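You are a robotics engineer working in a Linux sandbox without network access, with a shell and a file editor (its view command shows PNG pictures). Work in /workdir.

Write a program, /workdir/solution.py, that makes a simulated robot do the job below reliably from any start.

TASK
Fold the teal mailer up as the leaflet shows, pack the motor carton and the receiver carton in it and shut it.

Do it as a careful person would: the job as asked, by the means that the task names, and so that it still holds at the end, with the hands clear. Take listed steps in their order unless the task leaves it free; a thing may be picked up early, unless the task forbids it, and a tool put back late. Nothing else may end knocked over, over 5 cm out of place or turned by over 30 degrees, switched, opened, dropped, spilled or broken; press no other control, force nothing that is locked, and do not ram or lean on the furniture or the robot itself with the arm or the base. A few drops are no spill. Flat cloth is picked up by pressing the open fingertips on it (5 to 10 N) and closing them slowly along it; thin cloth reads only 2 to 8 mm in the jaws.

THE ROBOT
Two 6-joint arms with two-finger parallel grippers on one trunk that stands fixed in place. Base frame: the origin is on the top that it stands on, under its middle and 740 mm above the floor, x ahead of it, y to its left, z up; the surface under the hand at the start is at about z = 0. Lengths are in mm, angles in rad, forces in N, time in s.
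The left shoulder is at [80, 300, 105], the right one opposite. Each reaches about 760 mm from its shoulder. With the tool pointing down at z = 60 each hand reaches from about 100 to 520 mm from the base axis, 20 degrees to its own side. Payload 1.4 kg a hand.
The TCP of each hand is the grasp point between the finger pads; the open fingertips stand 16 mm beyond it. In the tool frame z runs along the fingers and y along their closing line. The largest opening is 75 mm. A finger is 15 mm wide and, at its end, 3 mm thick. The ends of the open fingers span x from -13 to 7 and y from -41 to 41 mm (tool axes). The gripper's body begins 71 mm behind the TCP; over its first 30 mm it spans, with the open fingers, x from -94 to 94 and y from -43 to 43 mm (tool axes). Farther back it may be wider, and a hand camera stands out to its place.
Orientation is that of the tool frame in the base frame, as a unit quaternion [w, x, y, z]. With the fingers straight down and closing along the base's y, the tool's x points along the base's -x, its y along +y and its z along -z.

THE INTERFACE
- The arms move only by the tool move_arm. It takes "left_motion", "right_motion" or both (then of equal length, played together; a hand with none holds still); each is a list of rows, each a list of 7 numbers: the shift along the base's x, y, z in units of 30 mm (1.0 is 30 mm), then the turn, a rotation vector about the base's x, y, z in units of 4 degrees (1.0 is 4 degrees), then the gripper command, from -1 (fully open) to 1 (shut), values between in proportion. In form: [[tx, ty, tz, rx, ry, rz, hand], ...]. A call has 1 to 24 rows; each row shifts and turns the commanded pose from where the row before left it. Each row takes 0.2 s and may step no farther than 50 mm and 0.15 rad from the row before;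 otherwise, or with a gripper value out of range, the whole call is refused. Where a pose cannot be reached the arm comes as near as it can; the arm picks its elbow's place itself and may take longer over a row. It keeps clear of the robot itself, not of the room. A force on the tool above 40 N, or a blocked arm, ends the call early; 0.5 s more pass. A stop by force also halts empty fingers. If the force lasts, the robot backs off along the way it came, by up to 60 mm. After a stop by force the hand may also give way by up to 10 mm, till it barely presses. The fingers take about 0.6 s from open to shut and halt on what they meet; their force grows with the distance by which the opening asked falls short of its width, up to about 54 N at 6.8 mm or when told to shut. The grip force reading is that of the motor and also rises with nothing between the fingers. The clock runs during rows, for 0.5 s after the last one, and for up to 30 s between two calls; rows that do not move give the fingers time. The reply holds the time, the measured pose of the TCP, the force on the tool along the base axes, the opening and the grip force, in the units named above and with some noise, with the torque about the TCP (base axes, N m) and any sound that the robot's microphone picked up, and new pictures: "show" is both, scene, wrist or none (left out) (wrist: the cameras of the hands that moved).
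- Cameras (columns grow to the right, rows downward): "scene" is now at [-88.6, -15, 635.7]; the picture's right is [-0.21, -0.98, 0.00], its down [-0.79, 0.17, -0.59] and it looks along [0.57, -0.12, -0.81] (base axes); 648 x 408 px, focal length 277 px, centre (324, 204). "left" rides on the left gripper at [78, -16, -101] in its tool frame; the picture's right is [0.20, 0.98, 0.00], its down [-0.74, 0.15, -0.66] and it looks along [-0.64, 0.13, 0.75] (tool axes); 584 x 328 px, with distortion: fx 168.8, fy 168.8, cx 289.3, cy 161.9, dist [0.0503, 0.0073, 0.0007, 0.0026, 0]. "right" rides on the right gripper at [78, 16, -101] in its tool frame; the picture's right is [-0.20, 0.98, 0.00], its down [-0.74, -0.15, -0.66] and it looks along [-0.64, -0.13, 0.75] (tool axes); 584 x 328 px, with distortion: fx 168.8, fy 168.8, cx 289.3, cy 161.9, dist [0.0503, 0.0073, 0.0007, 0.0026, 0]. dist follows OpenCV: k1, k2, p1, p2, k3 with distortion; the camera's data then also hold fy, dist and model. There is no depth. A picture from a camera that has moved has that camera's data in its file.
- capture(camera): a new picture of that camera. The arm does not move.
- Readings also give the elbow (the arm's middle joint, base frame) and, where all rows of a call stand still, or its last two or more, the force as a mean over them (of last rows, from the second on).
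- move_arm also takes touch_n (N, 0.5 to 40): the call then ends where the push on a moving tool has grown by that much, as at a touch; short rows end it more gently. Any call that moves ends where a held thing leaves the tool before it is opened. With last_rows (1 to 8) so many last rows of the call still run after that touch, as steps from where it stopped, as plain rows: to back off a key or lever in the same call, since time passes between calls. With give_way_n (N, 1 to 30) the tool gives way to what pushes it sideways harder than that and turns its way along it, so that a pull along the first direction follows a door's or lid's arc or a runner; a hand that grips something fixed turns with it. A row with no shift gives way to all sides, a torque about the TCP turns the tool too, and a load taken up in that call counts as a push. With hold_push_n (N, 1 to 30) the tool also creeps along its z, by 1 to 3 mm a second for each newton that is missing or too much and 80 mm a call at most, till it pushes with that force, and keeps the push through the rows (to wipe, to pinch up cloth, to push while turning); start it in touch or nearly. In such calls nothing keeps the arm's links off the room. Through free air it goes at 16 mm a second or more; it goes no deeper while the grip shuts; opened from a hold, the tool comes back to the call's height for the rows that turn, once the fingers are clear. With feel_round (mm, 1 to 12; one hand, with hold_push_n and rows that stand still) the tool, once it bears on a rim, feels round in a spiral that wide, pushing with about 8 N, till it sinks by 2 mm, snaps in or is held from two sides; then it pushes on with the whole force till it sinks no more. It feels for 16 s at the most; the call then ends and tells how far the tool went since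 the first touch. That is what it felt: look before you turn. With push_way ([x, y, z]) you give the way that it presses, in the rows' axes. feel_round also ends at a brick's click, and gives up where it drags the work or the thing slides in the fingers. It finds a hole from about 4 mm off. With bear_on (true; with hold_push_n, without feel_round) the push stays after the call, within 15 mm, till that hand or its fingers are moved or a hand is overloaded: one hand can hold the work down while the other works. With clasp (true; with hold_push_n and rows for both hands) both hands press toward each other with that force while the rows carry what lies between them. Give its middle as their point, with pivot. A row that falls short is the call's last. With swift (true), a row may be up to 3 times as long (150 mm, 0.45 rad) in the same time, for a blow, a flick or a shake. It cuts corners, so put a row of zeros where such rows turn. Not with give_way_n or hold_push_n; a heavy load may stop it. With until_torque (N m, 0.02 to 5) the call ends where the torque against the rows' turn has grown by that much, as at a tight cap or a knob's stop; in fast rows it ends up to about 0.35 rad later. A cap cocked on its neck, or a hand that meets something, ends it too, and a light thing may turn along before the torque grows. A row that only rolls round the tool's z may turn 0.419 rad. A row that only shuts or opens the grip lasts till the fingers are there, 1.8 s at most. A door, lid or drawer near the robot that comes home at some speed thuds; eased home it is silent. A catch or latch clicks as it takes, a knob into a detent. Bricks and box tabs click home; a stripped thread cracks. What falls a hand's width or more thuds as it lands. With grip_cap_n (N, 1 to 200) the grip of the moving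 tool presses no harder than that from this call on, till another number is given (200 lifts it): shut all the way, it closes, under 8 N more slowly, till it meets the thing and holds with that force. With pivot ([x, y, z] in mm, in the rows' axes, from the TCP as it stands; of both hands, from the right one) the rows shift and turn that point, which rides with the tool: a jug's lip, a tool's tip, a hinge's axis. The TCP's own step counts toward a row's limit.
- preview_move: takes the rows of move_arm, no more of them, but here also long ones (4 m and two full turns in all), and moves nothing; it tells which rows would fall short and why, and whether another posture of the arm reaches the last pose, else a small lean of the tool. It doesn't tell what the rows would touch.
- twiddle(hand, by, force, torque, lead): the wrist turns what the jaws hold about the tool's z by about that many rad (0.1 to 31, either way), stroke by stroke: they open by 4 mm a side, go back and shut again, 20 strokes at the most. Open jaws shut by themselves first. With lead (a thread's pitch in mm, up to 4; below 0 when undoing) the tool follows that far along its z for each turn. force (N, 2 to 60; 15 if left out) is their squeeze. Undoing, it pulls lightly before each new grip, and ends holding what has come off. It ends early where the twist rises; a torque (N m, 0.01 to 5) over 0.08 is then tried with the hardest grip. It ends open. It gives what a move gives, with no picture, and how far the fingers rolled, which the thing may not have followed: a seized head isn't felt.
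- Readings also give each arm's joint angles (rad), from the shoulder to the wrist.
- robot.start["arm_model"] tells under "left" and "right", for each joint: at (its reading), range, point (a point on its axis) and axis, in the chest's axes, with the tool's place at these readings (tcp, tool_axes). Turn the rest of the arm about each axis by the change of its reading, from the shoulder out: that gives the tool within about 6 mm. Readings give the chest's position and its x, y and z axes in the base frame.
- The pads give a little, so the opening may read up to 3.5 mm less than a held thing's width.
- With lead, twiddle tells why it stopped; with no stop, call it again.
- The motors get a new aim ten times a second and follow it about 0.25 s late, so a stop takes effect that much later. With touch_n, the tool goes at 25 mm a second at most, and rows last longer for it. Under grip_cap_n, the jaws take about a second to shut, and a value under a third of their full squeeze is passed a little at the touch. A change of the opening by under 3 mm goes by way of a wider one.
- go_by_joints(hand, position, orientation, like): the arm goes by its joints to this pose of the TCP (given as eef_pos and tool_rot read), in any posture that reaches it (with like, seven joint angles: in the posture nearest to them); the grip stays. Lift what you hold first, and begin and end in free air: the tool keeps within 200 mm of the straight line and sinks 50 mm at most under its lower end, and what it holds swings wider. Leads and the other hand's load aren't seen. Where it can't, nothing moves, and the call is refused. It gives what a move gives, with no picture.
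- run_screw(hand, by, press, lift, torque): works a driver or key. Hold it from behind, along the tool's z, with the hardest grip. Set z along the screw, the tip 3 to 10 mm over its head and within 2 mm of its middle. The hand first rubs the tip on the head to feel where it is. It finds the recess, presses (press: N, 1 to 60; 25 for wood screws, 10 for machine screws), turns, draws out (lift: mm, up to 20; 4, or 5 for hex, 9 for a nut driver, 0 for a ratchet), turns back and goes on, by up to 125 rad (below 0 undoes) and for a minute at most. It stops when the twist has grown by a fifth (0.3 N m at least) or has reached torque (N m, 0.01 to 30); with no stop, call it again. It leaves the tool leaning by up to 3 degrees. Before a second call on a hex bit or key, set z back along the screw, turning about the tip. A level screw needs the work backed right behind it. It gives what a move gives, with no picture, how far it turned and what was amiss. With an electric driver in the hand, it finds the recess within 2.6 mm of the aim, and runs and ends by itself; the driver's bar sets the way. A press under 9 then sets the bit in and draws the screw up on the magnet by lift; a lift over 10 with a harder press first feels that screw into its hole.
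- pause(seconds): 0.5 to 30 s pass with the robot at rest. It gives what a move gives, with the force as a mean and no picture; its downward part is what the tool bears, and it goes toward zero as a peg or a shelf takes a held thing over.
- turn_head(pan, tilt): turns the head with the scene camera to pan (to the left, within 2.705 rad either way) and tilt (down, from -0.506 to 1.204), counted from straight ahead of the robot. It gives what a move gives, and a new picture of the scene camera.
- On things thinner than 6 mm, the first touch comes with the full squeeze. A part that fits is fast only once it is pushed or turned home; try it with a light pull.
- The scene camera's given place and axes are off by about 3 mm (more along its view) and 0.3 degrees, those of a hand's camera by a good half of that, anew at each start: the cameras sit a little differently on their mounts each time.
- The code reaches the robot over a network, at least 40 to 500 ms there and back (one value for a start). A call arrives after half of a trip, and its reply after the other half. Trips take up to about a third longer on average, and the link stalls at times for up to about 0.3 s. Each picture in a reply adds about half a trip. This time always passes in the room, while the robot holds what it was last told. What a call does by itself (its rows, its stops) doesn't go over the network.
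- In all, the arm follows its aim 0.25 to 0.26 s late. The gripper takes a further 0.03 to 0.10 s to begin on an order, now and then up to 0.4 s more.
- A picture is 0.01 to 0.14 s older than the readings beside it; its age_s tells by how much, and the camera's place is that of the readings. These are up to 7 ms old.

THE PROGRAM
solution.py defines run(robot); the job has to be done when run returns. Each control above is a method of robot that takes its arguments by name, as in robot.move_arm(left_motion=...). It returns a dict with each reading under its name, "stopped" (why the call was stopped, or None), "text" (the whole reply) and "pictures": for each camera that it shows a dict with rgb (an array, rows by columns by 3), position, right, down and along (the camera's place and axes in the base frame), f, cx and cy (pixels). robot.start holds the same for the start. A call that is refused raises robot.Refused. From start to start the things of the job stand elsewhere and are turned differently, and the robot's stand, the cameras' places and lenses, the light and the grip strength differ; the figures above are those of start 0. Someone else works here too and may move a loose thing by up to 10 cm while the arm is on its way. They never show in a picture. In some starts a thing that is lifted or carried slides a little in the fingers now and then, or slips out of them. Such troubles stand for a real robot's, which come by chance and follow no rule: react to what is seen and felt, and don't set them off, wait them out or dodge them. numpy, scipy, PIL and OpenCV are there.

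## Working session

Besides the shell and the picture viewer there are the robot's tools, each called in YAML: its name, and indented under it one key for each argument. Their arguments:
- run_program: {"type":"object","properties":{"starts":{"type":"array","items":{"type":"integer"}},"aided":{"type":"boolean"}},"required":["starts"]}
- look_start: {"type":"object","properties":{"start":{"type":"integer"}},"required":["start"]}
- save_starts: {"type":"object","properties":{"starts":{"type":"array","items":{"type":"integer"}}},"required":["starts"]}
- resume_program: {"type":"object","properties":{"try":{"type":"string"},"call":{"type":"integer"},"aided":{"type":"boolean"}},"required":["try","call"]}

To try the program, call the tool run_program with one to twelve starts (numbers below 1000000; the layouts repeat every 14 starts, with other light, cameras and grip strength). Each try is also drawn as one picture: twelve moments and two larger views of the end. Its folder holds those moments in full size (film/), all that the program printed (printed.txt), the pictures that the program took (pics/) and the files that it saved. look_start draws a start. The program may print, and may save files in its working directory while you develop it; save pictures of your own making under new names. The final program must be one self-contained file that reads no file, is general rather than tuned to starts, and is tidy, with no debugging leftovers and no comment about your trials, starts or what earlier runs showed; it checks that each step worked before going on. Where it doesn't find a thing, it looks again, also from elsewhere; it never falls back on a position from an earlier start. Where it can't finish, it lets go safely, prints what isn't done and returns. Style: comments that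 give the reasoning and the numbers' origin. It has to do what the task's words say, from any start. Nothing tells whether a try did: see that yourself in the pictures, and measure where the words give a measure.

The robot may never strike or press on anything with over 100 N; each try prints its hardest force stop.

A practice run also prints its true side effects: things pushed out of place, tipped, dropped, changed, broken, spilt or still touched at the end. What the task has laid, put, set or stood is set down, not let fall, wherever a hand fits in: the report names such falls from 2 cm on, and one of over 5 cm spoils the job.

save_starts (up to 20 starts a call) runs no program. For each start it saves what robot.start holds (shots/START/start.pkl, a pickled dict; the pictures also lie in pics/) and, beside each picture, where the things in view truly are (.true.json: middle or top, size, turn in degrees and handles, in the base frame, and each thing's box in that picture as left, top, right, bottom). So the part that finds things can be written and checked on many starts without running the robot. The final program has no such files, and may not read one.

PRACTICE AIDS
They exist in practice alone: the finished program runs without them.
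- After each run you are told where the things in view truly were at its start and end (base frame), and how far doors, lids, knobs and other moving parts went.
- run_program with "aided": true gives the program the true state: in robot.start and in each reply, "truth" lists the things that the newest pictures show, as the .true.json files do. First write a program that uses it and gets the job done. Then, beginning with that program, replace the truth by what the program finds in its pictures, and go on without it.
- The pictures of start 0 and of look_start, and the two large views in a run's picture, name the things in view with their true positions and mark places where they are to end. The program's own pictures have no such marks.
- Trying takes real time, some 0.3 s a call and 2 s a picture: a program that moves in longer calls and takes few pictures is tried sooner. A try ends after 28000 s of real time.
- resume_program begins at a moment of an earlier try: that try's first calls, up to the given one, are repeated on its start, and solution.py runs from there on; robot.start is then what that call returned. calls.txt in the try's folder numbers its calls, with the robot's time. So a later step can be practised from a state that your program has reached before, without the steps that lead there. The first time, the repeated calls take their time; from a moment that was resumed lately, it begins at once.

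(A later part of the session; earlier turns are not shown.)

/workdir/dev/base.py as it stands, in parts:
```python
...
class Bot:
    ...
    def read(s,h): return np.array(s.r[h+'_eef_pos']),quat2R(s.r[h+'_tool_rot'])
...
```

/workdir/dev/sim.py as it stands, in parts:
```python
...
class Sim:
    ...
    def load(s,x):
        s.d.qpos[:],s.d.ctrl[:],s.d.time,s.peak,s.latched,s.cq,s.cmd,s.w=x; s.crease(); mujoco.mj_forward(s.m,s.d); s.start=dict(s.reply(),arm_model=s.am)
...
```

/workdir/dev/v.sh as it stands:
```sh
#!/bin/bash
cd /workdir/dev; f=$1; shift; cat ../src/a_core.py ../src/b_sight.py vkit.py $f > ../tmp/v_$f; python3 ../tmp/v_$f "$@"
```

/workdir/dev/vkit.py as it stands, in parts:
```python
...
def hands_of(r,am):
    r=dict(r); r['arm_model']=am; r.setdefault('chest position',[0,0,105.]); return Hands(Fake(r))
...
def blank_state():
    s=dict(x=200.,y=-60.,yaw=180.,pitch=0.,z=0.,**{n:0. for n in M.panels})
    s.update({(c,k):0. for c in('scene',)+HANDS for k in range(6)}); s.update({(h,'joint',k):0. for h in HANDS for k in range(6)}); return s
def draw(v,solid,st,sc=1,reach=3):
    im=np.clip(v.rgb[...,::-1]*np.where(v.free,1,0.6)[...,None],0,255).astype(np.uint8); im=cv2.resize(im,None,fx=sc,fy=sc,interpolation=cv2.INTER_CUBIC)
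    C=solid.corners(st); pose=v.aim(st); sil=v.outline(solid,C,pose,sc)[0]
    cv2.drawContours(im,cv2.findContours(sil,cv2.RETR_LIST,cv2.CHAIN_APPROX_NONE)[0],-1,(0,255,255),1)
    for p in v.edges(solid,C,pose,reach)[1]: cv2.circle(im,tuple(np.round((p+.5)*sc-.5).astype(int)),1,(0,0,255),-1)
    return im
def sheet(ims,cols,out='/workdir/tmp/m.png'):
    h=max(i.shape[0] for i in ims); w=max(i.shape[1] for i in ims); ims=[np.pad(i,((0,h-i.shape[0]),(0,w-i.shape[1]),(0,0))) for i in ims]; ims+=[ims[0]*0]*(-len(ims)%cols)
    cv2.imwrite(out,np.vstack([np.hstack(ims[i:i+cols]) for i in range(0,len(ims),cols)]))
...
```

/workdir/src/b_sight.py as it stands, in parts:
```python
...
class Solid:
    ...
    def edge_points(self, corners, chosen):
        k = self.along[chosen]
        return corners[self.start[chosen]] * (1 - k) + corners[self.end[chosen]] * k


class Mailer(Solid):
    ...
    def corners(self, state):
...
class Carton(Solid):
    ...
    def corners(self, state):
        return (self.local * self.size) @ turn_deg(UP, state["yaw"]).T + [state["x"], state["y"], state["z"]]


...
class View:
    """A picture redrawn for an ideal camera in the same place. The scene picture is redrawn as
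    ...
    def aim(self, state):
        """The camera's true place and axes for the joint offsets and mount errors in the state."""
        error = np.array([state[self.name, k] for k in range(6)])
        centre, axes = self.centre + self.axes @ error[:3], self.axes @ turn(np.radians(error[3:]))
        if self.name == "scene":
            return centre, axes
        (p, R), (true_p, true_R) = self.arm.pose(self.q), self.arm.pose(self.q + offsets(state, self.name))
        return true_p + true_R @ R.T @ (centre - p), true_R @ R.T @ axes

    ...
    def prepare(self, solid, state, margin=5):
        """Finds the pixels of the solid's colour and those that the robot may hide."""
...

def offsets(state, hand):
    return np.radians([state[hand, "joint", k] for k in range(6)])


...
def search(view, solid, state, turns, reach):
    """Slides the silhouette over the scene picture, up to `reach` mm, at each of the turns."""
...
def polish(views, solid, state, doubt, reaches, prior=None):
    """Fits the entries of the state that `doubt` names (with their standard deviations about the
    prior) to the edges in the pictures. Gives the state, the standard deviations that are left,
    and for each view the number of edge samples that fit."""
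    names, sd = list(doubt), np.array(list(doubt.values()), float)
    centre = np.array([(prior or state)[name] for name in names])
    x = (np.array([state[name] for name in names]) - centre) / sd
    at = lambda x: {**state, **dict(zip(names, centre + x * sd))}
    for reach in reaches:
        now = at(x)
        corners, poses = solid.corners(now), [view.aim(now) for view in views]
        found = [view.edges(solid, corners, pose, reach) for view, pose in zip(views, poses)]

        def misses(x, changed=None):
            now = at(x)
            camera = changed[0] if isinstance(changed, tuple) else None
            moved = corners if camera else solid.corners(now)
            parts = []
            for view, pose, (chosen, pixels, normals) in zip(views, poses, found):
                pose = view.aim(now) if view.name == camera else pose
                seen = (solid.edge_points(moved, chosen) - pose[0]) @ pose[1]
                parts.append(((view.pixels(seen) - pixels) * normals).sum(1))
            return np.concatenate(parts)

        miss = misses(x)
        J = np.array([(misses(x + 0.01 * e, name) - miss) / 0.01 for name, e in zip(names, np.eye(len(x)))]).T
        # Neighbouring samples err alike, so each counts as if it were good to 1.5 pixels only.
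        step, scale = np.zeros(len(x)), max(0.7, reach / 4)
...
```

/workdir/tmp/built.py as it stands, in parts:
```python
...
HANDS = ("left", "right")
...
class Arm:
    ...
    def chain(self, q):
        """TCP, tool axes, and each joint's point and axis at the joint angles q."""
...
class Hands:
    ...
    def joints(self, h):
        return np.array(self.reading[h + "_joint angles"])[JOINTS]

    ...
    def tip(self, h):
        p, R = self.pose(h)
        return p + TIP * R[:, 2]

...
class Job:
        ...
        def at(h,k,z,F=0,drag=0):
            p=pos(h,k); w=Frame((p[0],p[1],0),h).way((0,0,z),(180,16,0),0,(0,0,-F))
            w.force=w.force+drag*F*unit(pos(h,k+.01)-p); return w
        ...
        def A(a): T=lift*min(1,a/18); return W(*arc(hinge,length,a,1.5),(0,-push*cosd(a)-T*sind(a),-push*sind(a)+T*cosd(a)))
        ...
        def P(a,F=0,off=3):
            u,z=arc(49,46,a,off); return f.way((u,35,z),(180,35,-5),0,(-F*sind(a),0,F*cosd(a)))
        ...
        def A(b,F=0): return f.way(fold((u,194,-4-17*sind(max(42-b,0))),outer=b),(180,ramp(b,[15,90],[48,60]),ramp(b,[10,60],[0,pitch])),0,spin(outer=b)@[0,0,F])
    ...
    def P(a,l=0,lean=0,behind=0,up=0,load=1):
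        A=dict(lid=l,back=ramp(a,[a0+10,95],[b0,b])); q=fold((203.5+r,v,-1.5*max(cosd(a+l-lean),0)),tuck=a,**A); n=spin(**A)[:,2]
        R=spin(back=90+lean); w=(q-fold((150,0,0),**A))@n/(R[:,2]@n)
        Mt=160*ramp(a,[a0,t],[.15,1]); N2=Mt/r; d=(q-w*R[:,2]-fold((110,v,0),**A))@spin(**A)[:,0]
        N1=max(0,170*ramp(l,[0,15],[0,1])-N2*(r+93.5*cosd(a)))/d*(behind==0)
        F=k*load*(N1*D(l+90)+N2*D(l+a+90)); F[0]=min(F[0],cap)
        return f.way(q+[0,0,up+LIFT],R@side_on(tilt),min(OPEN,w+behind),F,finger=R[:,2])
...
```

View /workdir/tmp/m.png

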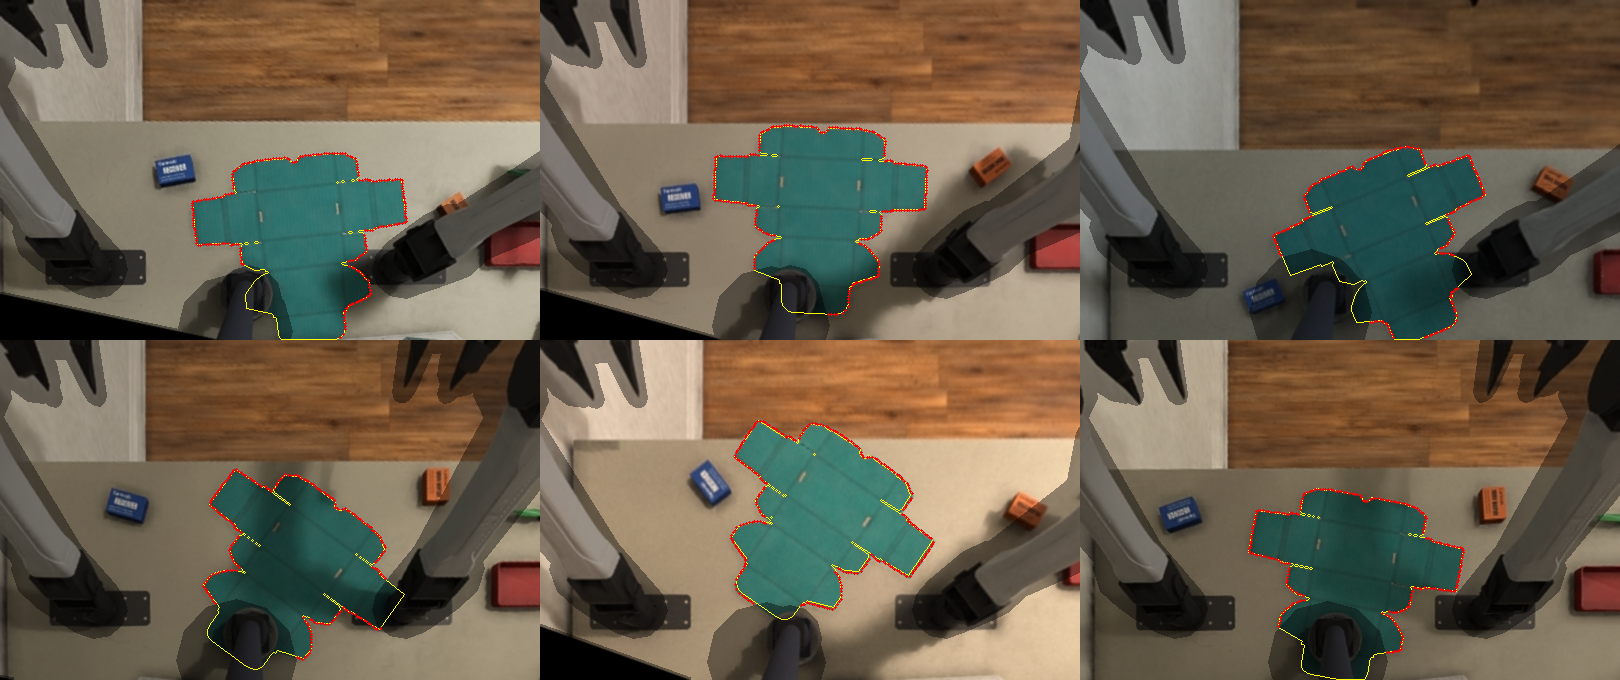

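```bash
cd /workdir/dev; cat c1.py c2.py c3.py; python3 - <<'E'
import pickle,numpy as np
np.set_printoptions(precision=2,suppress=True,linewidth=200)
s,log=pickle.load(open('/workdir/runs/006_start6/calib.pkl','rb'))
print(len(log),log[0].keys())
am=s['arm_model']['left']
for k in am: print(k,np.array(am[k]))
E
```

```text
import pickle,sys
from flat import *
import kin
np.set_printoptions(precision=1,suppress=True,linewidth=200)
st,log=pickle.load(open(sys.argv[1],'rb'))
m=[t for t in st['truth'] if t['name']=='teal mailer'][0]
P,N,I=samples(); Rb=rv([0,0,np.radians(m['yaw']-90)]); P=P@Rb.T+[*m['centre'][:2],0]; N=N@Rb.T
out=[];ims=[]
for r in log:
    h=r['hand']; c=r['pictures'][h]
    R,p,x,e,g,q,n=fitcam(c,P,N)
    Rt=kin.quat2R(r[h+'_tool_rot']); pt=np.array(r[h+'_eef_pos']); dR=R@camR(c).T
    tp=p+dR@(pt-c['position'])
    print(h,g.sum(),'rms %.2f'%np.sqrt(np.mean(np.minimum(e**2,4))),'dTCP',tp-pt,'drot',np.degrees(x[3:]/200),'tool',np.degrees(Rt.T@x[3:]/200))
    out.append(dict(h=h,c={k:v for k,v in c.items() if k!='rgb'},R=R,p=p,g=g,q=q,n=n,e=e,r={k:v for k,v in r.items() if k!='pictures'}))
    im=c['rgb'][...,::-1].copy()
    for a in proj(c,R,p,P): cv2.circle(im,tuple(int(round(v)) for v in np.clip(a,-9,999)),0,(0,0,255))
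    ims.append(im)
pickle.dump((st['arm_model'],P,N,I,out),open(sys.argv[1][:-4]+'_fit.pkl','wb'))
cv2.imwrite('/workdir/tmp/m.png',np.vstack([np.hstack(ims[i:i+2]) for i in(0,30)]))
import pickle,sys
from flat import *
import kin
np.set_printoptions(precision=2,suppress=True,linewidth=200)
am,P,N,I,out=pickle.load(open(sys.argv[1],'rb'))
for h in('right','left'):
    K=kin.Kin(am[h]); D=[o for o in out if o['h']==h]
    rows=[];Y=[]
    for o in D:
        q=np.array(o['r'][h+'_joint angles'])[kin.IDX]
        p,R,Pj,A=K.fk(q,True)
        pt=np.array(o['r'][h+'_eef_pos']); Rt=kin.quat2R(o['r'][h+'_tool_rot'])
        dR=o['R']@camR(o['c']).T; tp=o['p']+dR@(pt-o['c']['position'])
        J=np.vstack([np.cross(A,pt-Pj).T,A.T*100])
        y=np.r_[tp-pt,100*Rot.from_matrix(dR).as_rotvec()]
        # gravity torque of a point mass in the hand, and forearm
        com=pt-R[:,2]*120
        tau=np.array([A[i]@np.cross(com-Pj[i],[0,0,-1]) for i in range(6)])/100
        print(h[0],'fk',p-pt,'q',q,'dq',np.degrees(np.linalg.solve(J,y)),'tau',tau[1:5].round(1))
import pickle,sys
from flat import *
import kin
np.set_printoptions(precision=2,suppress=True,linewidth=200)
am,P,N,I,out=pickle.load(open(sys.argv[1],'rb'))
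K={h:kin.Kin(am[h]) for h in am}
cen=P.mean(0)*[1,1,0]
for o in out:
    h=o['h']; q=np.array(o['r'][h+'_joint angles'])[kin.IDX]; o['qq']=q
    p,R,Pj,A=K[h].fk(q,True); o['Pj']=Pj;o['A']=A
    com=p-R[:,2]*120
    o['tau']=np.array([A[i]@np.cross(com-Pj[i],[0,0,-1]) for i in range(6)])/100
    o['Rt']=kin.quat2R(o['r'][h+'_tool_rot']); o['pt']=np.array(o['r'][h+'_eef_pos'])
    F=np.array(o['r'][h+'_contact_force']); M=np.array(o['r'][h+'_moment'])
    o['ft']=np.array([A[i]@(np.cross(p-Pj[i],F)/1000+M) for i in range(6)])
def pose(o,x,mode):
    y=x[3:27] if o['h']=='right' else x[27:51]
    dq=np.radians(y[:6]+('s' in mode)*y[12:18]*(o['tau']-[0,2.7,2.2,-.3,0,0])+('f' in mode)*y[18:24]*o['ft'])
    R=np.eye(3);t=np.zeros(3)
    for i in range(6):
        Ri=rv(o['A'][i]*dq[i]); t=t+R@(o['Pj'][i]-Ri@o['Pj'][i]); R=R@Ri
    k=('c' in mode)
    pc=R@(np.array(o['c']['position'])+k*o['Rt']@y[6:9])+t; Rc=R@rv(k*o['Rt']@np.radians(y[9:12]))@camR(o['c'])
    return Rc,pc
for mode in ['','c','cs','csf']:
    def f(x):
        PP=(P-cen)@rv([0,0,np.radians(x[2])]).T+cen+[x[0],x[1],0]
        r=[((proj(o['c'],*pose(o,x,mode),PP[o['g']])-o['q'])*o['n']).sum(1) if 0 else ((proj(o['c'],*pose(o,x,mode),PP[o['g']])-o['q'][o['g']])*o['n'][o['g']]).sum(1) for o in out]
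        return np.r_[np.concatenate(r),x*0.3]
    r=least_squares(f,np.zeros(51),loss='soft_l1',f_scale=0.5); x=r.x
    print(mode,'rms',np.sqrt(np.mean(np.minimum(r.fun**2,9))),'box',x[:3]); print(x[3:27].reshape(4,6));print(x[27:].reshape(4,6))
    E=[]
    for o in out:
        Rc,pc=pose(o,x,mode); loc=camR(o['c']).T@(o['pt']-o['c']['position'])
        a=(pc+Rc@loc-cen-[x[0],x[1],0])@rv([0,0,np.radians(x[2])])+cen
        E.append(a-(o['p']+o['R']@loc))
    print(' tcp residual sd',np.std(E[:22],0),np.std(E[22:],0))
44 dict_keys(['stopped', 't', 'left_eef_pos', 'left_tool_rot', 'left_contact_force', 'left_mean force', 'left_moment', 'left_width', 'left_grip_force', 'left_joint angles', 'left_elbow', 'right_eef_pos', 'right_tool_rot', 'right_contact_force', 'right_mean force', 'right_moment', 'right_width', 'right_grip_force', 'right_joint angles', 'right_elbow', "right joints allow a turn about the tool's z of", 'chest position', 'chest axes', 'head pan, tilt', 'truth', 'pictures', 'hand'])
at [0.01 0.44 0.   1.33 1.39 1.56 0.01]
range [[-2.58  3.02]
 [-1.54  2.06]
 [ 0.    0.  ]
 [ 0.03  3.05]
 [-1.54  1.54]
 [ 0.03  3.11]
 [-2.06  2.06]]
point [[ 60.  300.  -40.9]
 [ 80.  299.8   0. ]
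 [ 80.  299.8   0. ]
 [192.3 298.7 238.9]
 [444.3 296.2 250.3]
 [482.6 295.8 175.6]
 [442.6 295.8 141. ]]
axis [[ 0.    0.   -1.  ]
 [ 0.01  1.    0.  ]
 [ 0.    0.    0.  ]
 [ 0.01  1.    0.  ]
 [ 0.01  1.    0.  ]
 [ 1.   -0.01 -0.02]
 [ 0.02  0.01  1.  ]]
slides [False False False False False False False]
tcp [396.4 294.   10.7]
tool_axes [[-1.   -0.    0.02]
 [-0.    1.   -0.01]
 [-0.02 -0.01 -1.  ]]
```

```bash
cd /workdir/dev; cat > v2.py <<'E'
s,log=pickle.load(open('/workdir/runs/006_start6/calib.pkl','rb')); am=s['arm_model']
H=hands_of(s,am); sv=View('scene',s['pictures']['scene'],H); st0=blank_state(); sv.prepare(M,st0,12)
st0=search(sv,M,st0,range(0,360,6),200); st0,sd,fits=polish([sv],M,st0,dict(x=50,y=50,yaw=20),(8,5,3,3))
V=[View(r['hand'],r['pictures'][r['hand']],hands_of(r,am)) for r in log]
for r in log[::3]:
    h=r['hand']; Hh=hands_of(r,am); print(h,Hh.tip(h),np.degrees(Hh.joints(h)))
D=dict(x=15,y=15,yaw=1.5)
for h in HANDS:
    D.update({(h,'joint',k):[1,1,1,2.5,2.5,3][k] for k in range(6)}); D.update({(h,k):1.7 if k<3 else .17 for k in range(6)})
D.update({('scene',k):[3,3,5,.3,.3,.3][k] for k in range(6)})
for sel in (slice(0,44,1),slice(0,44,3),slice(1,44,3),slice(2,44,3)):
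    t0=time.time(); vs=[sv]+V[sel]
    for v in vs: v.prepare(M,st0)
    st,sd,fits=polish(vs,M,st0,D,(24,16,10,6,4,3,3))
    print(round(time.time()-t0,1),np.array([st[k] for k in('x','y','yaw')]),np.array([sd[k] for k in('x','y','yaw')]),fits)
    for h in HANDS: print(h,np.array([st[h,'joint',k] for k in range(6)]),np.array([sd[h,'joint',k] for k in range(6)]),np.array([st[h,k] for k in range(6)]))
    print(np.array([st['scene',k] for k in range(6)]))
sheet([draw(v,M,st) for v in vs[1:10]],3)
E
./v.sh v2.py
```

```text
right [ 294.7 -208.4   53.8] [ 33.6  -8.  125.5  52.3  95.8 -52.6]
right [ 203.6 -103.5   77.3] [ 31.5  -2.7 119.5  62.   69.1  41.5]
right [356.6 -75.8  91.8] [22.  31.9 74.2 78.1 66.  34.7]
right [338.  -91.3  63.3] [ 52.4  24.8  90.4  65.9 113.9 -28.1]
right [204.2 -23.3  58.2] [51.7 19.8 95.3 66.5 73.6  9.9]
right [ 323.9 -212.5   70.9] [ 39.8  -2.7 122.1  48.9 117.1 -28. ]
right [236.6 -34.2  74.1] [ 53.6   8.9 102.2  57.8  88.7  14.7]
right [341.2 -83.7  67.3] [18.4 28.8 88.4 66.5 50.8  2.3]
left [232.9 116.2  56.4] [ 57.2  -2.8 119.9  54.  102.5  -8.8]
left [256.7 -84.2  92.5] [51.9 39.9 58.  77.  70.5 30.4]
left [232.8  12.4  55.5] [ 41.8  16.5 103.9  52.7  58.3   5.1]
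left [252.7 -11.7  54.8] [ 38.5  15.4 109.8  42.   58.6  51.1]
left [222.8  37.  102.5] [ 33.5   6.1 110.8  56.4  52.7  33. ]
left [305.5 -51.1  92.5] [44.7 25.6 80.2 59.3 76.  49.9]
left [293.1  50.   51. ] [ 24.7  15.3 112.2  43.3  52.1  31. ]
2.0 [ 261.7  -84.5 -171.8] [0.3 0.3 0.1] [279, 107, 113, 160, 150, 116, 104, 103, 148, 83, 60, 125, 170, 77, 101, 100, 108, 130, 149, 98, 114, 107, 89, 106, 121, 146, 81, 85, 117, 76, 157, 158, 151, 140, 134, 133, 124, 166, 127, 41, 105, 139, 110, 121, 104]
left [ 0.9  0.1  0.5 -2.   1.2  3.7] [0.  0.1 0.1 0.1 0.1 0.2] [-0.9  0.1 -1.8 -0.3  0.   0. ]
right [-0.6  0.4  0.4 -0.5 -0.2 -0.6] [0.1 0.1 0.1 0.1 0.  0.2] [ 0.7  0.9 -3.2 -0.1 -0.1 -0.1]
[-2.3 -0.5  4.3 -0.1 -0.2  0.4]
0.7 [ 263.   -85.6 -171.8] [0.5 0.5 0.1] [280, 114, 143, 106, 71, 76, 103, 98, 88, 154, 112, 162, 138, 168, 104, 107]
left [ 0.9  0.4  0.  -1.8  1.3  3.6] [0.1 0.1 0.2 0.1 0.1 0.2] [-1.4  0.5 -2.  -0.3 -0.   0. ]
right [-0.8  0.6 -0.1 -0.1 -0.1 -0.6] [0.1 0.1 0.2 0.1 0.1 0.2] [ 0.7  0.4 -2.7 -0.  -0.  -0. ]
[-1.8 -1.4  4.6 -0.1 -0.2  0.4]
0.7 [ 263.2  -82.6 -171.4] [0.5 0.5 0.1] [279, 113, 125, 160, 121, 91, 130, 115, 99, 95, 93, 145, 142, 147, 145, 104]
left [ 0.4  0.1  0.2 -1.8  0.9  3.4] [0.1 0.1 0.1 0.1 0.1 0.2] [ 0.  -1.  -1.2 -0.1  0.1  0.1]
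right [-0.3  0.5  0.1 -0.5 -0.2 -0.7] [0.1 0.2 0.2 0.1 0.1 0.2] [-0.8  0.9 -1.5 -0.1 -0.2 -0.2]
[-2.7 -1.4  4.6 -0.1 -0.2  0.1]
0.6 [ 260.4  -83.  -171.4] [0.6 0.6 0.1] [279, 167, 109, 82, 178, 90, 158, 111, 119, 99, 162, 153, 117, 55, 119]
left [ 1.  -0.5  1.6 -2.5  1.2  4.3] [0.1 0.2 0.3 0.2 0.1 0.2] [-0.8  2.2 -1.7 -0.2  0.1  0.1]
right [-0.2  0.3  0.4 -0.6  0.  -0.5] [0.1 0.1 0.2 0.1 0.1 0.2] [ 2.2  1.1 -3.1 -0.  -0.  -0.1]
[-2.4  0.5  3.9 -0.2 -0.2  0. ]
```

View /workdir/tmp/m.png

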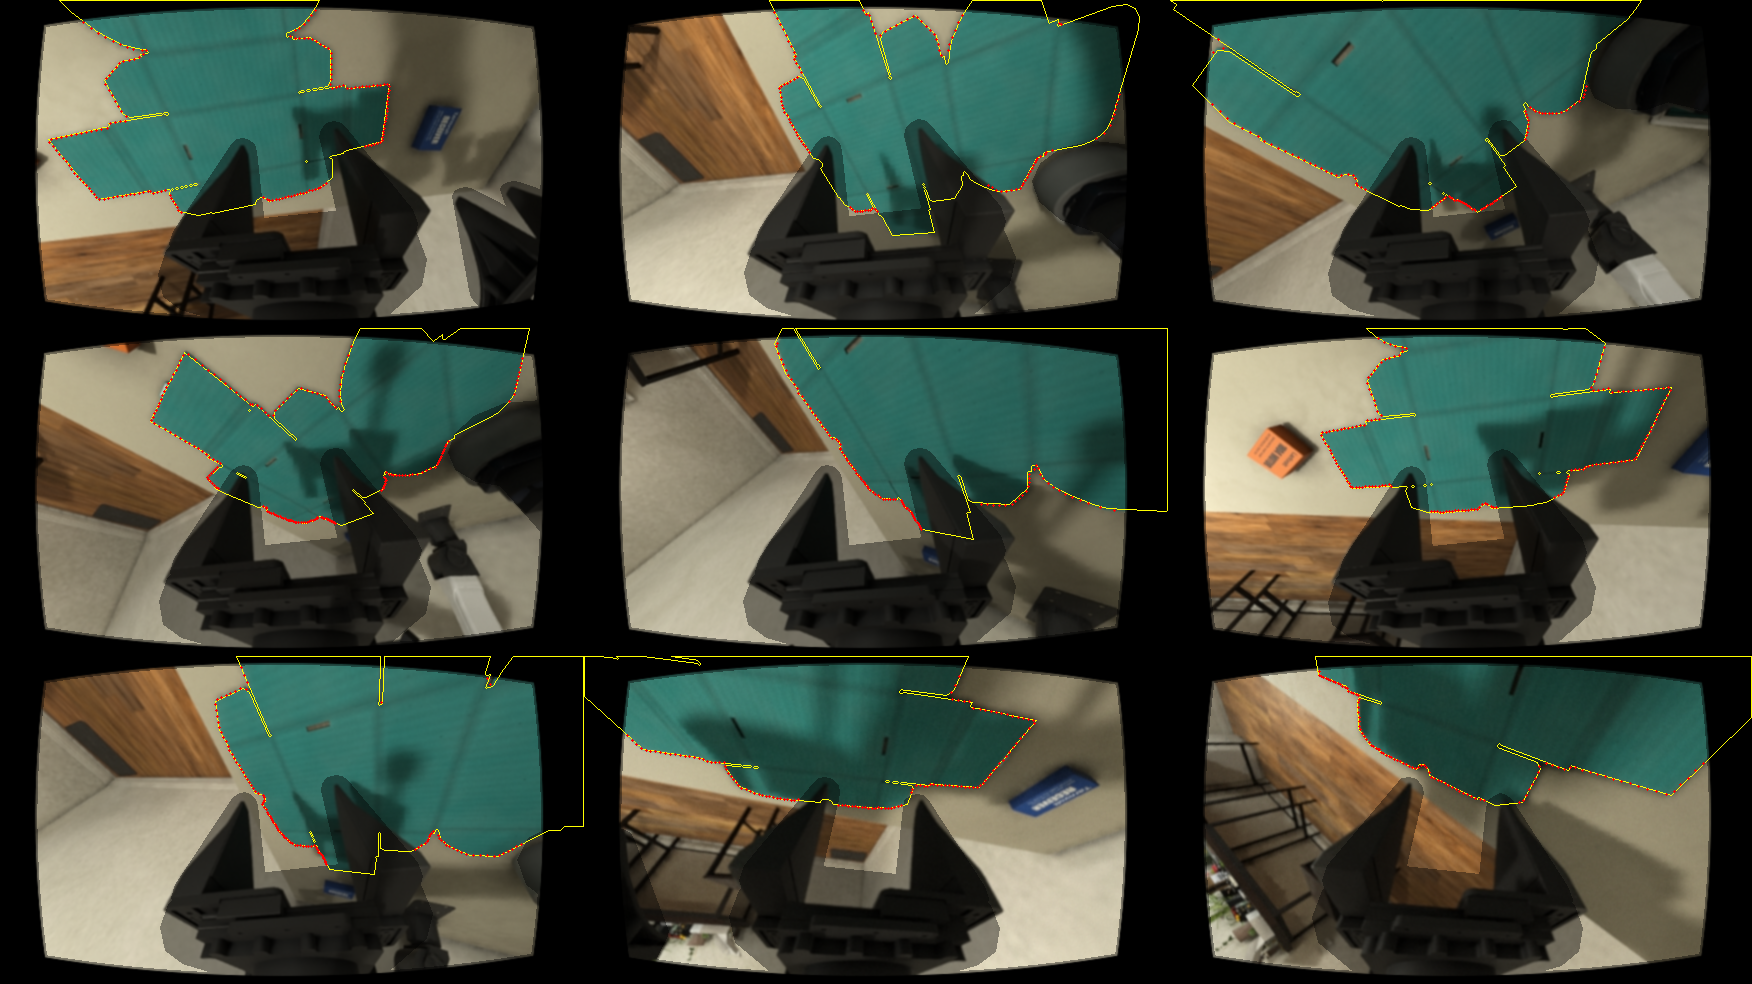

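```bash
cd /workdir && python3 - <<'E'
s=open('src/b_sight.py').read()
s=s.replace('''        (p, R), (true_p, true_R) = self.arm.pose(self.q), self.arm.pose(self.q + offsets(state, self.name))
''','''        play = np.radians([state.get((self, k), 0) for k in range(6)])
        (p, R), (true_p, true_R) = self.arm.pose(self.q), self.arm.pose(self.q + offsets(state, self.name) + play)
''')
s=s.replace('''    names, sd = list(doubt), np.array(list(doubt.values()), float)
    centre = np.array([(prior or state)[name] for name in names])
    x = (np.array([state[name] for name in names]) - centre) / sd
''','''    play = {(view, k): PLAY for view in views if view.name in HANDS for k in range(6)}
    names, sd = [*doubt, *play], np.array([*doubt.values(), *play.values()], float)
    centre = np.array([(prior or state).get(name, 0) for name in names])
    x = (np.array([state.get(name, 0) for name in names]) - centre) / sd
''')
s=s.replace('''        def misses(x, changed=None):
            now = at(x)
            camera = changed[0] if isinstance(changed, tuple) else None
            moved = corners if camera else solid.corners(now)
            parts = []
            for view, pose, (chosen, pixels, normals) in zip(views, poses, found):
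                pose = view.aim(now) if view.name == camera else pose
                seen = (solid.edge_points(moved, chosen) - pose[0]) @ pose[1]
                parts.append(((view.pixels(seen) - pixels) * normals).sum(1))
            return np.concatenate(parts)

        miss = misses(x)
        J = np.array([(misses(x + 0.01 * e, name) - miss) / 0.01 for name, e in zip(names, np.eye(len(x)))]).T
''','''        def misses(i, corners, pose):
            chosen, pixels, normals = found[i]
            seen = (solid.edge_points(corners, chosen) - pose[0]) @ pose[1]
            return ((views[i].pixels(seen) - pixels) * normals).sum(1)

        def slope(name, nudged):
            camera = name[0] if isinstance(name, tuple) else None
            moved = corners if camera else solid.corners(nudged)
            return np.concatenate([misses(i, moved, view.aim(nudged) if camera else poses[i]) - parts[i]
                                   if camera in (None, view, view.name) else 0 * parts[i] for i, view in enumerate(views)])

        parts = [misses(i, corners, pose) for i, pose in enumerate(poses)]
        miss = np.concatenate(parts)
        J = np.array([slope(name, {**now, name: now[name] + 0.01 * s}) / 0.01 for name, s in zip(names, sd)]).T
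''')
s=s.replace('''def offsets(state, hand):''','''PLAY = 0.25     # degrees by which a joint's offset differs from one posture to another


def offsets(state, hand):''')
open('src/b_sight.py','w').write(s)
E
cd dev; cat > v2.py <<'E'
s,log=pickle.load(open('/workdir/runs/006_start6/calib.pkl','rb')); am=s['arm_model']
H=hands_of(s,am); sv=View('scene',s['pictures']['scene'],H); st0=blank_state(); sv.prepare(M,st0,12)
st0=search(sv,M,st0,range(0,360,6),200); st0,sd,fits=polish([sv],M,st0,dict(x=50,y=50,yaw=20),(8,5,3,3))
V=[View(r['hand'],r['pictures'][r['hand']],hands_of(r,am)) for r in log]
D=dict(x=15,y=15,yaw=1.5)
for h in HANDS:
    D.update({(h,'joint',k):[1,1,1,2.5,2.5,3][k] for k in range(6)}); D.update({(h,k):1.7 if k<3 else .17 for k in range(6)})
D.update({('scene',k):[3,3,5,.3,.3,.3][k] for k in range(6)})
for sel in (slice(0,44,3),slice(1,44,3),slice(2,44,3),slice(0,44,1)):
    t0=time.time(); vs=[sv]+V[sel]
    for v in vs: v.prepare(M,st0)
    st,sd,fits=polish(vs,M,st0,D,(24,16,10,6,4,3,3))
    print(round(time.time()-t0,1),np.array([st[k] for k in('x','y','yaw')]),np.array([sd[k] for k in('x','y','yaw')]),sum(fits))
    for h in HANDS: print(h,np.array([st[h,'joint',k] for k in range(6)]),np.array([sd[h,'joint',k] for k in range(6)]),np.array([st[h,k] for k in range(6)]))
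    print(np.array([st['scene',k] for k in range(6)]))
np.set_printoptions(precision=2)
last={}
for v in V:
    h=v.name; p,R,P,A=v.arm.chain(v.q); com=p-R[:,2]*110-R[:,0]*25
    tau=np.array([A[i]@np.cross(com-P[i],[0,0,-1]) for i in range(6)])/100
    print(h[0],np.array([st[v,k] for k in range(6)]),'tau',tau[1:],'dir',np.sign(v.q-last.get(h,v.q)).astype(int)); last[h]=v.q
E
./v.sh v2.py
```

```text
0.9 [ 265.6  -85.4 -171.7] [1.1 1.3 0.2] 2125
left [ 0.7  0.1  0.2 -2.   1.4  3.5] [0.3 0.3 0.5 0.3 0.2 0.4] [-0.8  0.4 -0.3 -0.1  0.   0. ]
right [-0.8  0.3 -0.2 -0.1  0.2 -0.9] [0.3 0.3 0.4 0.3 0.2 0.3] [-0.  -0.1 -0.9 -0.   0.   0. ]
[-1.5 -3.   5.3  0.  -0.2  0.3]
0.9 [ 265.2  -84.3 -171.6] [1.4 1.3 0.2] 2253
left [ 0.6 -0.1  0.3 -2.1  1.5  3.7] [0.3 0.3 0.5 0.3 0.2 0.3] [-0.9 -0.6 -0.4  0.   0.   0. ]
right [-0.6  0.3 -0.1 -0.1  0.1 -0.7] [0.3 0.4 0.5 0.4 0.2 0.4] [-0.3  0.4 -0.   0.  -0.  -0. ]
[-1.9 -2.7  5.1 -0.  -0.2  0.2]
0.9 [ 265.4  -84.7 -171.4] [1.2 1.3 0.2] 2088
left [ 0.7 -0.5  0.9 -2.5  1.4  3.9] [0.3 0.4 0.6 0.4 0.2 0.4] [-1.4  1.   0.7  0.   0.1  0.1]
right [-0.6  0.5 -0.2 -0.2  0.4 -0.9] [0.3 0.3 0.4 0.3 0.2 0.3] [ 0.9  0.1 -1.3 -0.   0.1  0. ]
[-1.4 -2.8  5.2 -0.  -0.1  0.1]
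3.0 [ 265.4  -85.  -171.6] [0.8 0.9 0.1] 5907
left [ 0.7 -0.3  0.7 -2.3  1.4  3.6] [0.2 0.2 0.3 0.2 0.1 0.2] [-1.4  0.7  0.3  0.   0.1  0.1]
right [-0.8  0.4 -0.1 -0.2  0.2 -0.8] [0.2 0.2 0.3 0.2 0.1 0.2] [ 0.4  0.1 -1.1 -0.   0.   0. ]
[-1.7 -2.9  5.2 -0.  -0.2  0.3]
r [-0.14 -0.08 -0.09  0.1  -0.14  0.04] tau [ 2.2   2.56  0.11 -0.2   0.04] dir [0 0 0 0 0 0]
r [-0.07 -0.05 -0.04 -0.03 -0.12  0.02] tau [ 2.31  2.38 -0.1  -0.12  0.05] dir [ 1  1 -1  1  1  1]
r [ 0.06  0.03 -0.05 -0.11  0.09  0.01] tau [ 3.09  2.25 -0.27  0.26 -0.04] dir [-1  1 -1  1 -1  1]
r [ 0.1  -0.1  -0.07 -0.01  0.04 -0.07] tau [ 2.22  2.34 -0.12  0.32 -0.05] dir [-1 -1  1 -1 -1  1]
r [-0.11  0.02 -0.13 -0.21 -0.08  0.23] tau [ 2.3   2.13 -0.38 -0.08 -0.02] dir [ 1  1 -1  1  1 -1]
r [-0.12  0.07  0.1  -0.02 -0.05  0.21] tau [ 2.41  2.26 -0.24 -0.21  0.03] dir [ 1 -1 -1 -1  1 -1]
r [ 0.15 -0.13 -0.05  0.02 -0.1  -0.  ] tau [ 3.67  2.28 -0.24  0.33 -0.06] dir [-1  1 -1  1 -1  1]
r [-0.01  0.09  0.09  0.03 -0.11  0.04] tau [ 3.07  2.4  -0.09  0.09  0.  ] dir [ 1 -1  1 -1  1  1]
r [ 0.02  0.06 -0.03 -0.13  0.2  -0.1 ] tau [ 2.99  2.16 -0.32  0.06 -0.05] dir [-1  1 -1  1 -1 -1]
r [-0.17  0.11  0.05 -0.04 -0.04  0.14] tau [ 3.39  2.28 -0.19 -0.31  0.07] dir [ 1  1 -1 -1  1 -1]
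r [ 0.13  0.   -0.12  0.03 -0.   -0.16] tau [ 2.35  2.47  0.03 -0.02  0.01] dir [-1 -1  1 -1 -1  1]
r [ 0.14 -0.04 -0.11  0.08  0.01 -0.05] tau [ 1.64  2.59  0.07 -0.02 -0.01] dir [-1 -1  1  1 -1 -1]
r [-0.17  0.02  0.   -0.03  0.25 -0.07] tau [ 3.14  2.25 -0.22  0.19 -0.05] dir [ 1  1 -1  1 -1  1]
r [-0.13  0.07  0.2   0.07  0.   -0.01] tau [ 2.71  2.39 -0.04 -0.14  0.05] dir [ 1 -1  1 -1  1  1]
r [-0.07  0.14  0.22  0.1   0.02 -0.02] tau [ 2.53  2.52  0.08 -0.31  0.1 ] dir [ 1 -1  1 -1  1 -1]
r [ 0.09 -0.03 -0.04 -0.03 -0.16 -0.02] tau [ 2.39  2.51  0.08 -0.33  0.09] dir [-1 -1  1 -1 -1 -1]
r [-0.09 -0.07  0.02  0.1   0.12 -0.03] tau [ 2.56  2.51  0.01  0.03 -0.01] dir [ 1  1 -1  1 -1  1]
r [ 0.13 -0.02 -0.18 -0.21  0.    0.01] tau [ 2.76  2.2  -0.32  0.11 -0.  ] dir [-1  1 -1  1 -1  1]
r [-0.07  0.1   0.15  0.11  0.05  0.05] tau [ 2.98  2.57  0.07  0.06 -0.01] dir [ 1 -1  1 -1  1 -1]
r [ 0.04  0.01  0.1   0.06  0.1  -0.07] tau [ 2.75  2.38 -0.11  0.02 -0.01] dir [-1 -1  1  1 -1 -1]
r [ 0.17 -0.01  0.08  0.09 -0.07 -0.07] tau [ 2.42  2.7   0.23 -0.21  0.06] dir [-1 -1  1 -1  1 -1]
r [ 0.09 -0.17 -0.1   0.03 -0.02 -0.09] tau [ 3.46  2.19 -0.26  0.36 -0.12] dir [-1  1 -1  1 -1  1]
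l [-0.05  0.02  0.07  0.05 -0.04  0.14] tau [ 3.84  2.45 -0.08 -0.08  0.02] dir [0 0 0 0 0 0]
l [-0.09  0.08  0.08 -0.01 -0.06  0.  ] tau [3.45 2.54 0.02 0.05 0.  ] dir [ 1 -1  1 -1  1  1]
l [ 0.13  0.06 -0.09  0.01 -0.09 -0.05] tau [ 2.34  2.47  0.01 -0.15  0.04] dir [-1 -1  1 -1  1 -1]
l [-0.19  0.21  0.08 -0.11  0.28  0.01] tau [ 3.89  2.32 -0.21  0.17 -0.03] dir [ 1  1 -1  1 -1  1]
l [ 0.13 -0.11  0.04  0.15 -0.07  0.01] tau [ 3.6   2.53  0.11  0.39 -0.1 ] dir [-1 -1  1 -1 -1  1]
l [-0.12  0.09  0.13  0.01  0.08  0.02] tau [ 4.15  2.46 -0.05  0.28 -0.06] dir [ 1  1 -1  1  1 -1]
l [0.15 0.02 0.11 0.12 0.02 0.07] tau [ 4.34  2.47 -0.05  0.28 -0.06] dir [-1  1 -1 -1  1  1]
l [-0.15 -0.03 -0.01  0.03  0.06 -0.02] tau [ 3.03  2.43 -0.07  0.21 -0.06] dir [ 1 -1  1 -1  1 -1]
l [ 0.06 -0.1   0.03  0.06  0.08 -0.13] tau [ 3.13  2.37 -0.04  0.31 -0.1 ] dir [-1  1  1 -1 -1 -1]
l [-0.09  0.    0.03  0.07  0.13 -0.09] tau [ 3.01  2.63  0.15  0.13 -0.04] dir [ 1 -1  1 -1  1  1]
l [ 0.26 -0.04 -0.05 -0.05 -0.13  0.11] tau [ 2.8   2.44 -0.08 -0.04 -0.02] dir [-1 -1 -1  1  1 -1]
l [-0.17 -0.09  0.01  0.14  0.13 -0.14] tau [ 3.18  2.49  0.14  0.41 -0.09] dir [-1  1  1 -1 -1  1]
l [ 0.2  -0.05 -0.01 -0.01 -0.09  0.02] tau [ 3.02  2.52  0.01  0.25 -0.08] dir [-1 -1 -1  1  1 -1]
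l [ 0.1  -0.06 -0.01 -0.03 -0.1  -0.09] tau [ 3.17  2.5  -0.    0.3  -0.06] dir [-1  1 -1 -1  1  1]
l [-0.12 -0.11 -0.1   0.05  0.06  0.01] tau [ 2.71  2.43 -0.03  0.42 -0.11] dir [ 1 -1  1 -1 -1 -1]
l [ 0.17 -0.12 -0.11 -0.08 -0.22 -0.01] tau [ 2.69  2.08 -0.23  0.4  -0.12] dir [-1  1  1 -1 -1 -1]
l [-0.16 -0.   -0.16 -0.24 -0.05  0.14] tau [ 2.84  2.14 -0.35  0.16  0.03] dir [ 1  1 -1  1  1  1]
l [ 0.1   0.01  0.1   0.08 -0.02 -0.08] tau [ 3.87  2.73  0.2   0.27 -0.07] dir [-1  1 -1 -1 -1 -1]
l [ 0.11 -0.02 -0.18 -0.08  0.1  -0.03] tau [ 2.61  2.16 -0.26  0.27 -0.07] dir [-1 -1  1  1 -1 -1]
l [-0.1   0.11  0.02 -0.11  0.02  0.19] tau [ 3.55  2.29 -0.23 -0.04  0.02] dir [ 1  1 -1  1  1 -1]
l [ 0.12 -0.1   0.03 -0.01 -0.1  -0.13] tau [ 3.03  2.33  0.02  0.42 -0.11] dir [-1 -1  1 -1 -1  1]
l [-0.23  0.19  0.04 -0.09  0.03  0.05] tau [ 2.85  2.26 -0.19 -0.22  0.06] dir [ 1 -1 -1  1  1 -1]
```

```bash
cd /workdir/dev; cat > v3.py <<'E'
s,log=pickle.load(open('/workdir/runs/006_start6/calib.pkl','rb')); am=s['arm_model']
H=hands_of(s,am); sv=View('scene',s['pictures']['scene'],H); st0=blank_state(); sv.prepare(M,st0,12)
st0=search(sv,M,st0,range(0,360,6),200); st0,sd,fits=polish([sv],M,st0,dict(x=50,y=50,yaw=20),(8,5,3,3))
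class V2(View):
    def aim(self,state):
        h=self.name; st=dict(state)
        for k in range(6): st[h,'joint',k]=state[h,'joint',k]+sum(state.get((h,f,k),0)*self.F[f][k] for f in self.F)
        return View.aim(self,st)
V=[V2(r['hand'],r['pictures'][r['hand']],hands_of(r,am)) for r in log]
last={}
for v in V:
    h=v.name; p,R,P,A=v.arm.chain(v.q); com=p-R[:,2]*110-R[:,0]*25
    tau=np.array([A[i]@np.cross(com-P[i],[0,0,-1]) for i in range(6)])/100; tau[1]-=3; tau[2]-=2.4
    v.F=dict(dir=np.sign(v.q-last.get(h,v.q)),tau=tau,sg=np.tanh(tau/0.05)*[0,0,0,1,1,0]); last[h]=v.q
D=dict(x=15,y=15,yaw=1.5)
for h in HANDS:
    D.update({(h,'joint',k):[1,1,1,2.5,2.5,3][k] for k in range(6)}); D.update({(h,k):1.7 if k<3 else .17 for k in range(6)})
    D.update({(h,f,k):.3 if f!='tau' else 1 for k in range(6) for f in('dir','tau','sg')})
D.update({('scene',k):[3,3,5,.3,.3,.3][k] for k in range(6)})
np.set_printoptions(precision=2)
for PLAY in(0.15,0.04):
    vs=[sv]+V
    for v in vs: v.prepare(M,st0)
    st,sd,fits=polish(vs,M,st0,D,(24,16,10,6,4,3,3))
    print(np.array([st[k] for k in('x','y','yaw')]),np.array([sd[k] for k in('x','y','yaw')]),sum(fits))
    for h in HANDS:
        print(h,np.array([st[h,k] for k in range(6)]))
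        for f in('joint','dir','tau','sg'): print('  ',f,np.array([st[h,f,k] for k in range(6)]),np.array([sd[h,f,k] for k in range(6)]))
    print(np.array([st['scene',k] for k in range(6)]),np.std([[st[v,k] for k in range(6)] for v in V],0))
E
./v.sh v3.py
```

```text
[ 264.97  -85.08 -171.71] [0.72 0.83 0.12] 5903
left [-1.56  0.6   0.    0.03  0.09  0.11]
   joint [ 0.67 -0.29  0.64 -2.32  1.44  3.58] [0.15 0.21 0.31 0.21 0.14 0.22]
   dir [-0.16 -0.04 -0.08 -0.08 -0.08 -0.02] [0.04 0.05 0.05 0.07 0.06 0.05]
   tau [ 0.    0.11  0.03  0.77 -0.54  0.57] [1.   0.1  0.35 0.64 0.51 0.78]
   sg [ 0.    0.    0.   -0.03  0.12  0.  ] [0.3  0.3  0.3  0.11 0.11 0.3 ]
right [ 0.44 -0.25 -1.3   0.01 -0.02 -0.03]
   joint [-0.77  0.36 -0.14 -0.1   0.15 -0.74] [0.15 0.19 0.28 0.21 0.11 0.23]
   dir [-0.15 -0.08 -0.01 -0.03 -0.06 -0.05] [0.04 0.06 0.07 0.05 0.05 0.05]
   tau [ 0.    0.11 -0.07  0.91 -0.09 -0.3 ] [1.   0.13 0.4  0.52 0.44 0.81]
   sg [ 0.    0.    0.   -0.02  0.1   0.  ] [0.3 0.3 0.3 0.1 0.1 0.3]
[-1.79 -2.62  5.06 -0.01 -0.2   0.32] [0.06 0.06 0.06 0.05 0.07 0.05]
[ 263.11  -85.4  -171.78] [0.42 0.48 0.08] 5886
left [-2.02  0.7  -0.38 -0.05  0.18  0.19]
   joint [ 0.77 -0.34  0.82 -2.37  1.27  3.68] [0.08 0.15 0.19 0.13 0.09 0.18]
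   dir [-0.16 -0.06 -0.03 -0.04 -0.1   0.02] [0.02 0.02 0.02 0.03 0.02 0.03]
   tau [ 0.    0.24 -0.03  1.   -0.83  0.9 ] [1.   0.05 0.16 0.37 0.28 0.63]
   sg [ 0.    0.    0.   -0.1   0.14  0.  ] [0.3  0.3  0.3  0.05 0.05 0.3 ]
right [ 1.   -0.1  -1.82  0.01 -0.09 -0.11]
   joint [-0.78  0.23  0.17 -0.11 -0.03 -0.65] [0.08 0.12 0.19 0.14 0.07 0.18]
   dir [-0.14 -0.14 -0.05 -0.01 -0.09 -0.04] [0.02 0.03 0.03 0.02 0.02 0.03]
   tau [ 0.    0.33 -0.2   1.56  0.03 -0.64] [1.   0.06 0.18 0.28 0.27 0.63]
   sg [ 0.    0.    0.   -0.08  0.05  0.  ] [0.3  0.3  0.3  0.05 0.04 0.3 ]
[-1.8  -1.48  4.65 -0.07 -0.21  0.38] [0.03 0.02 0.02 0.02 0.02 0.01]
```

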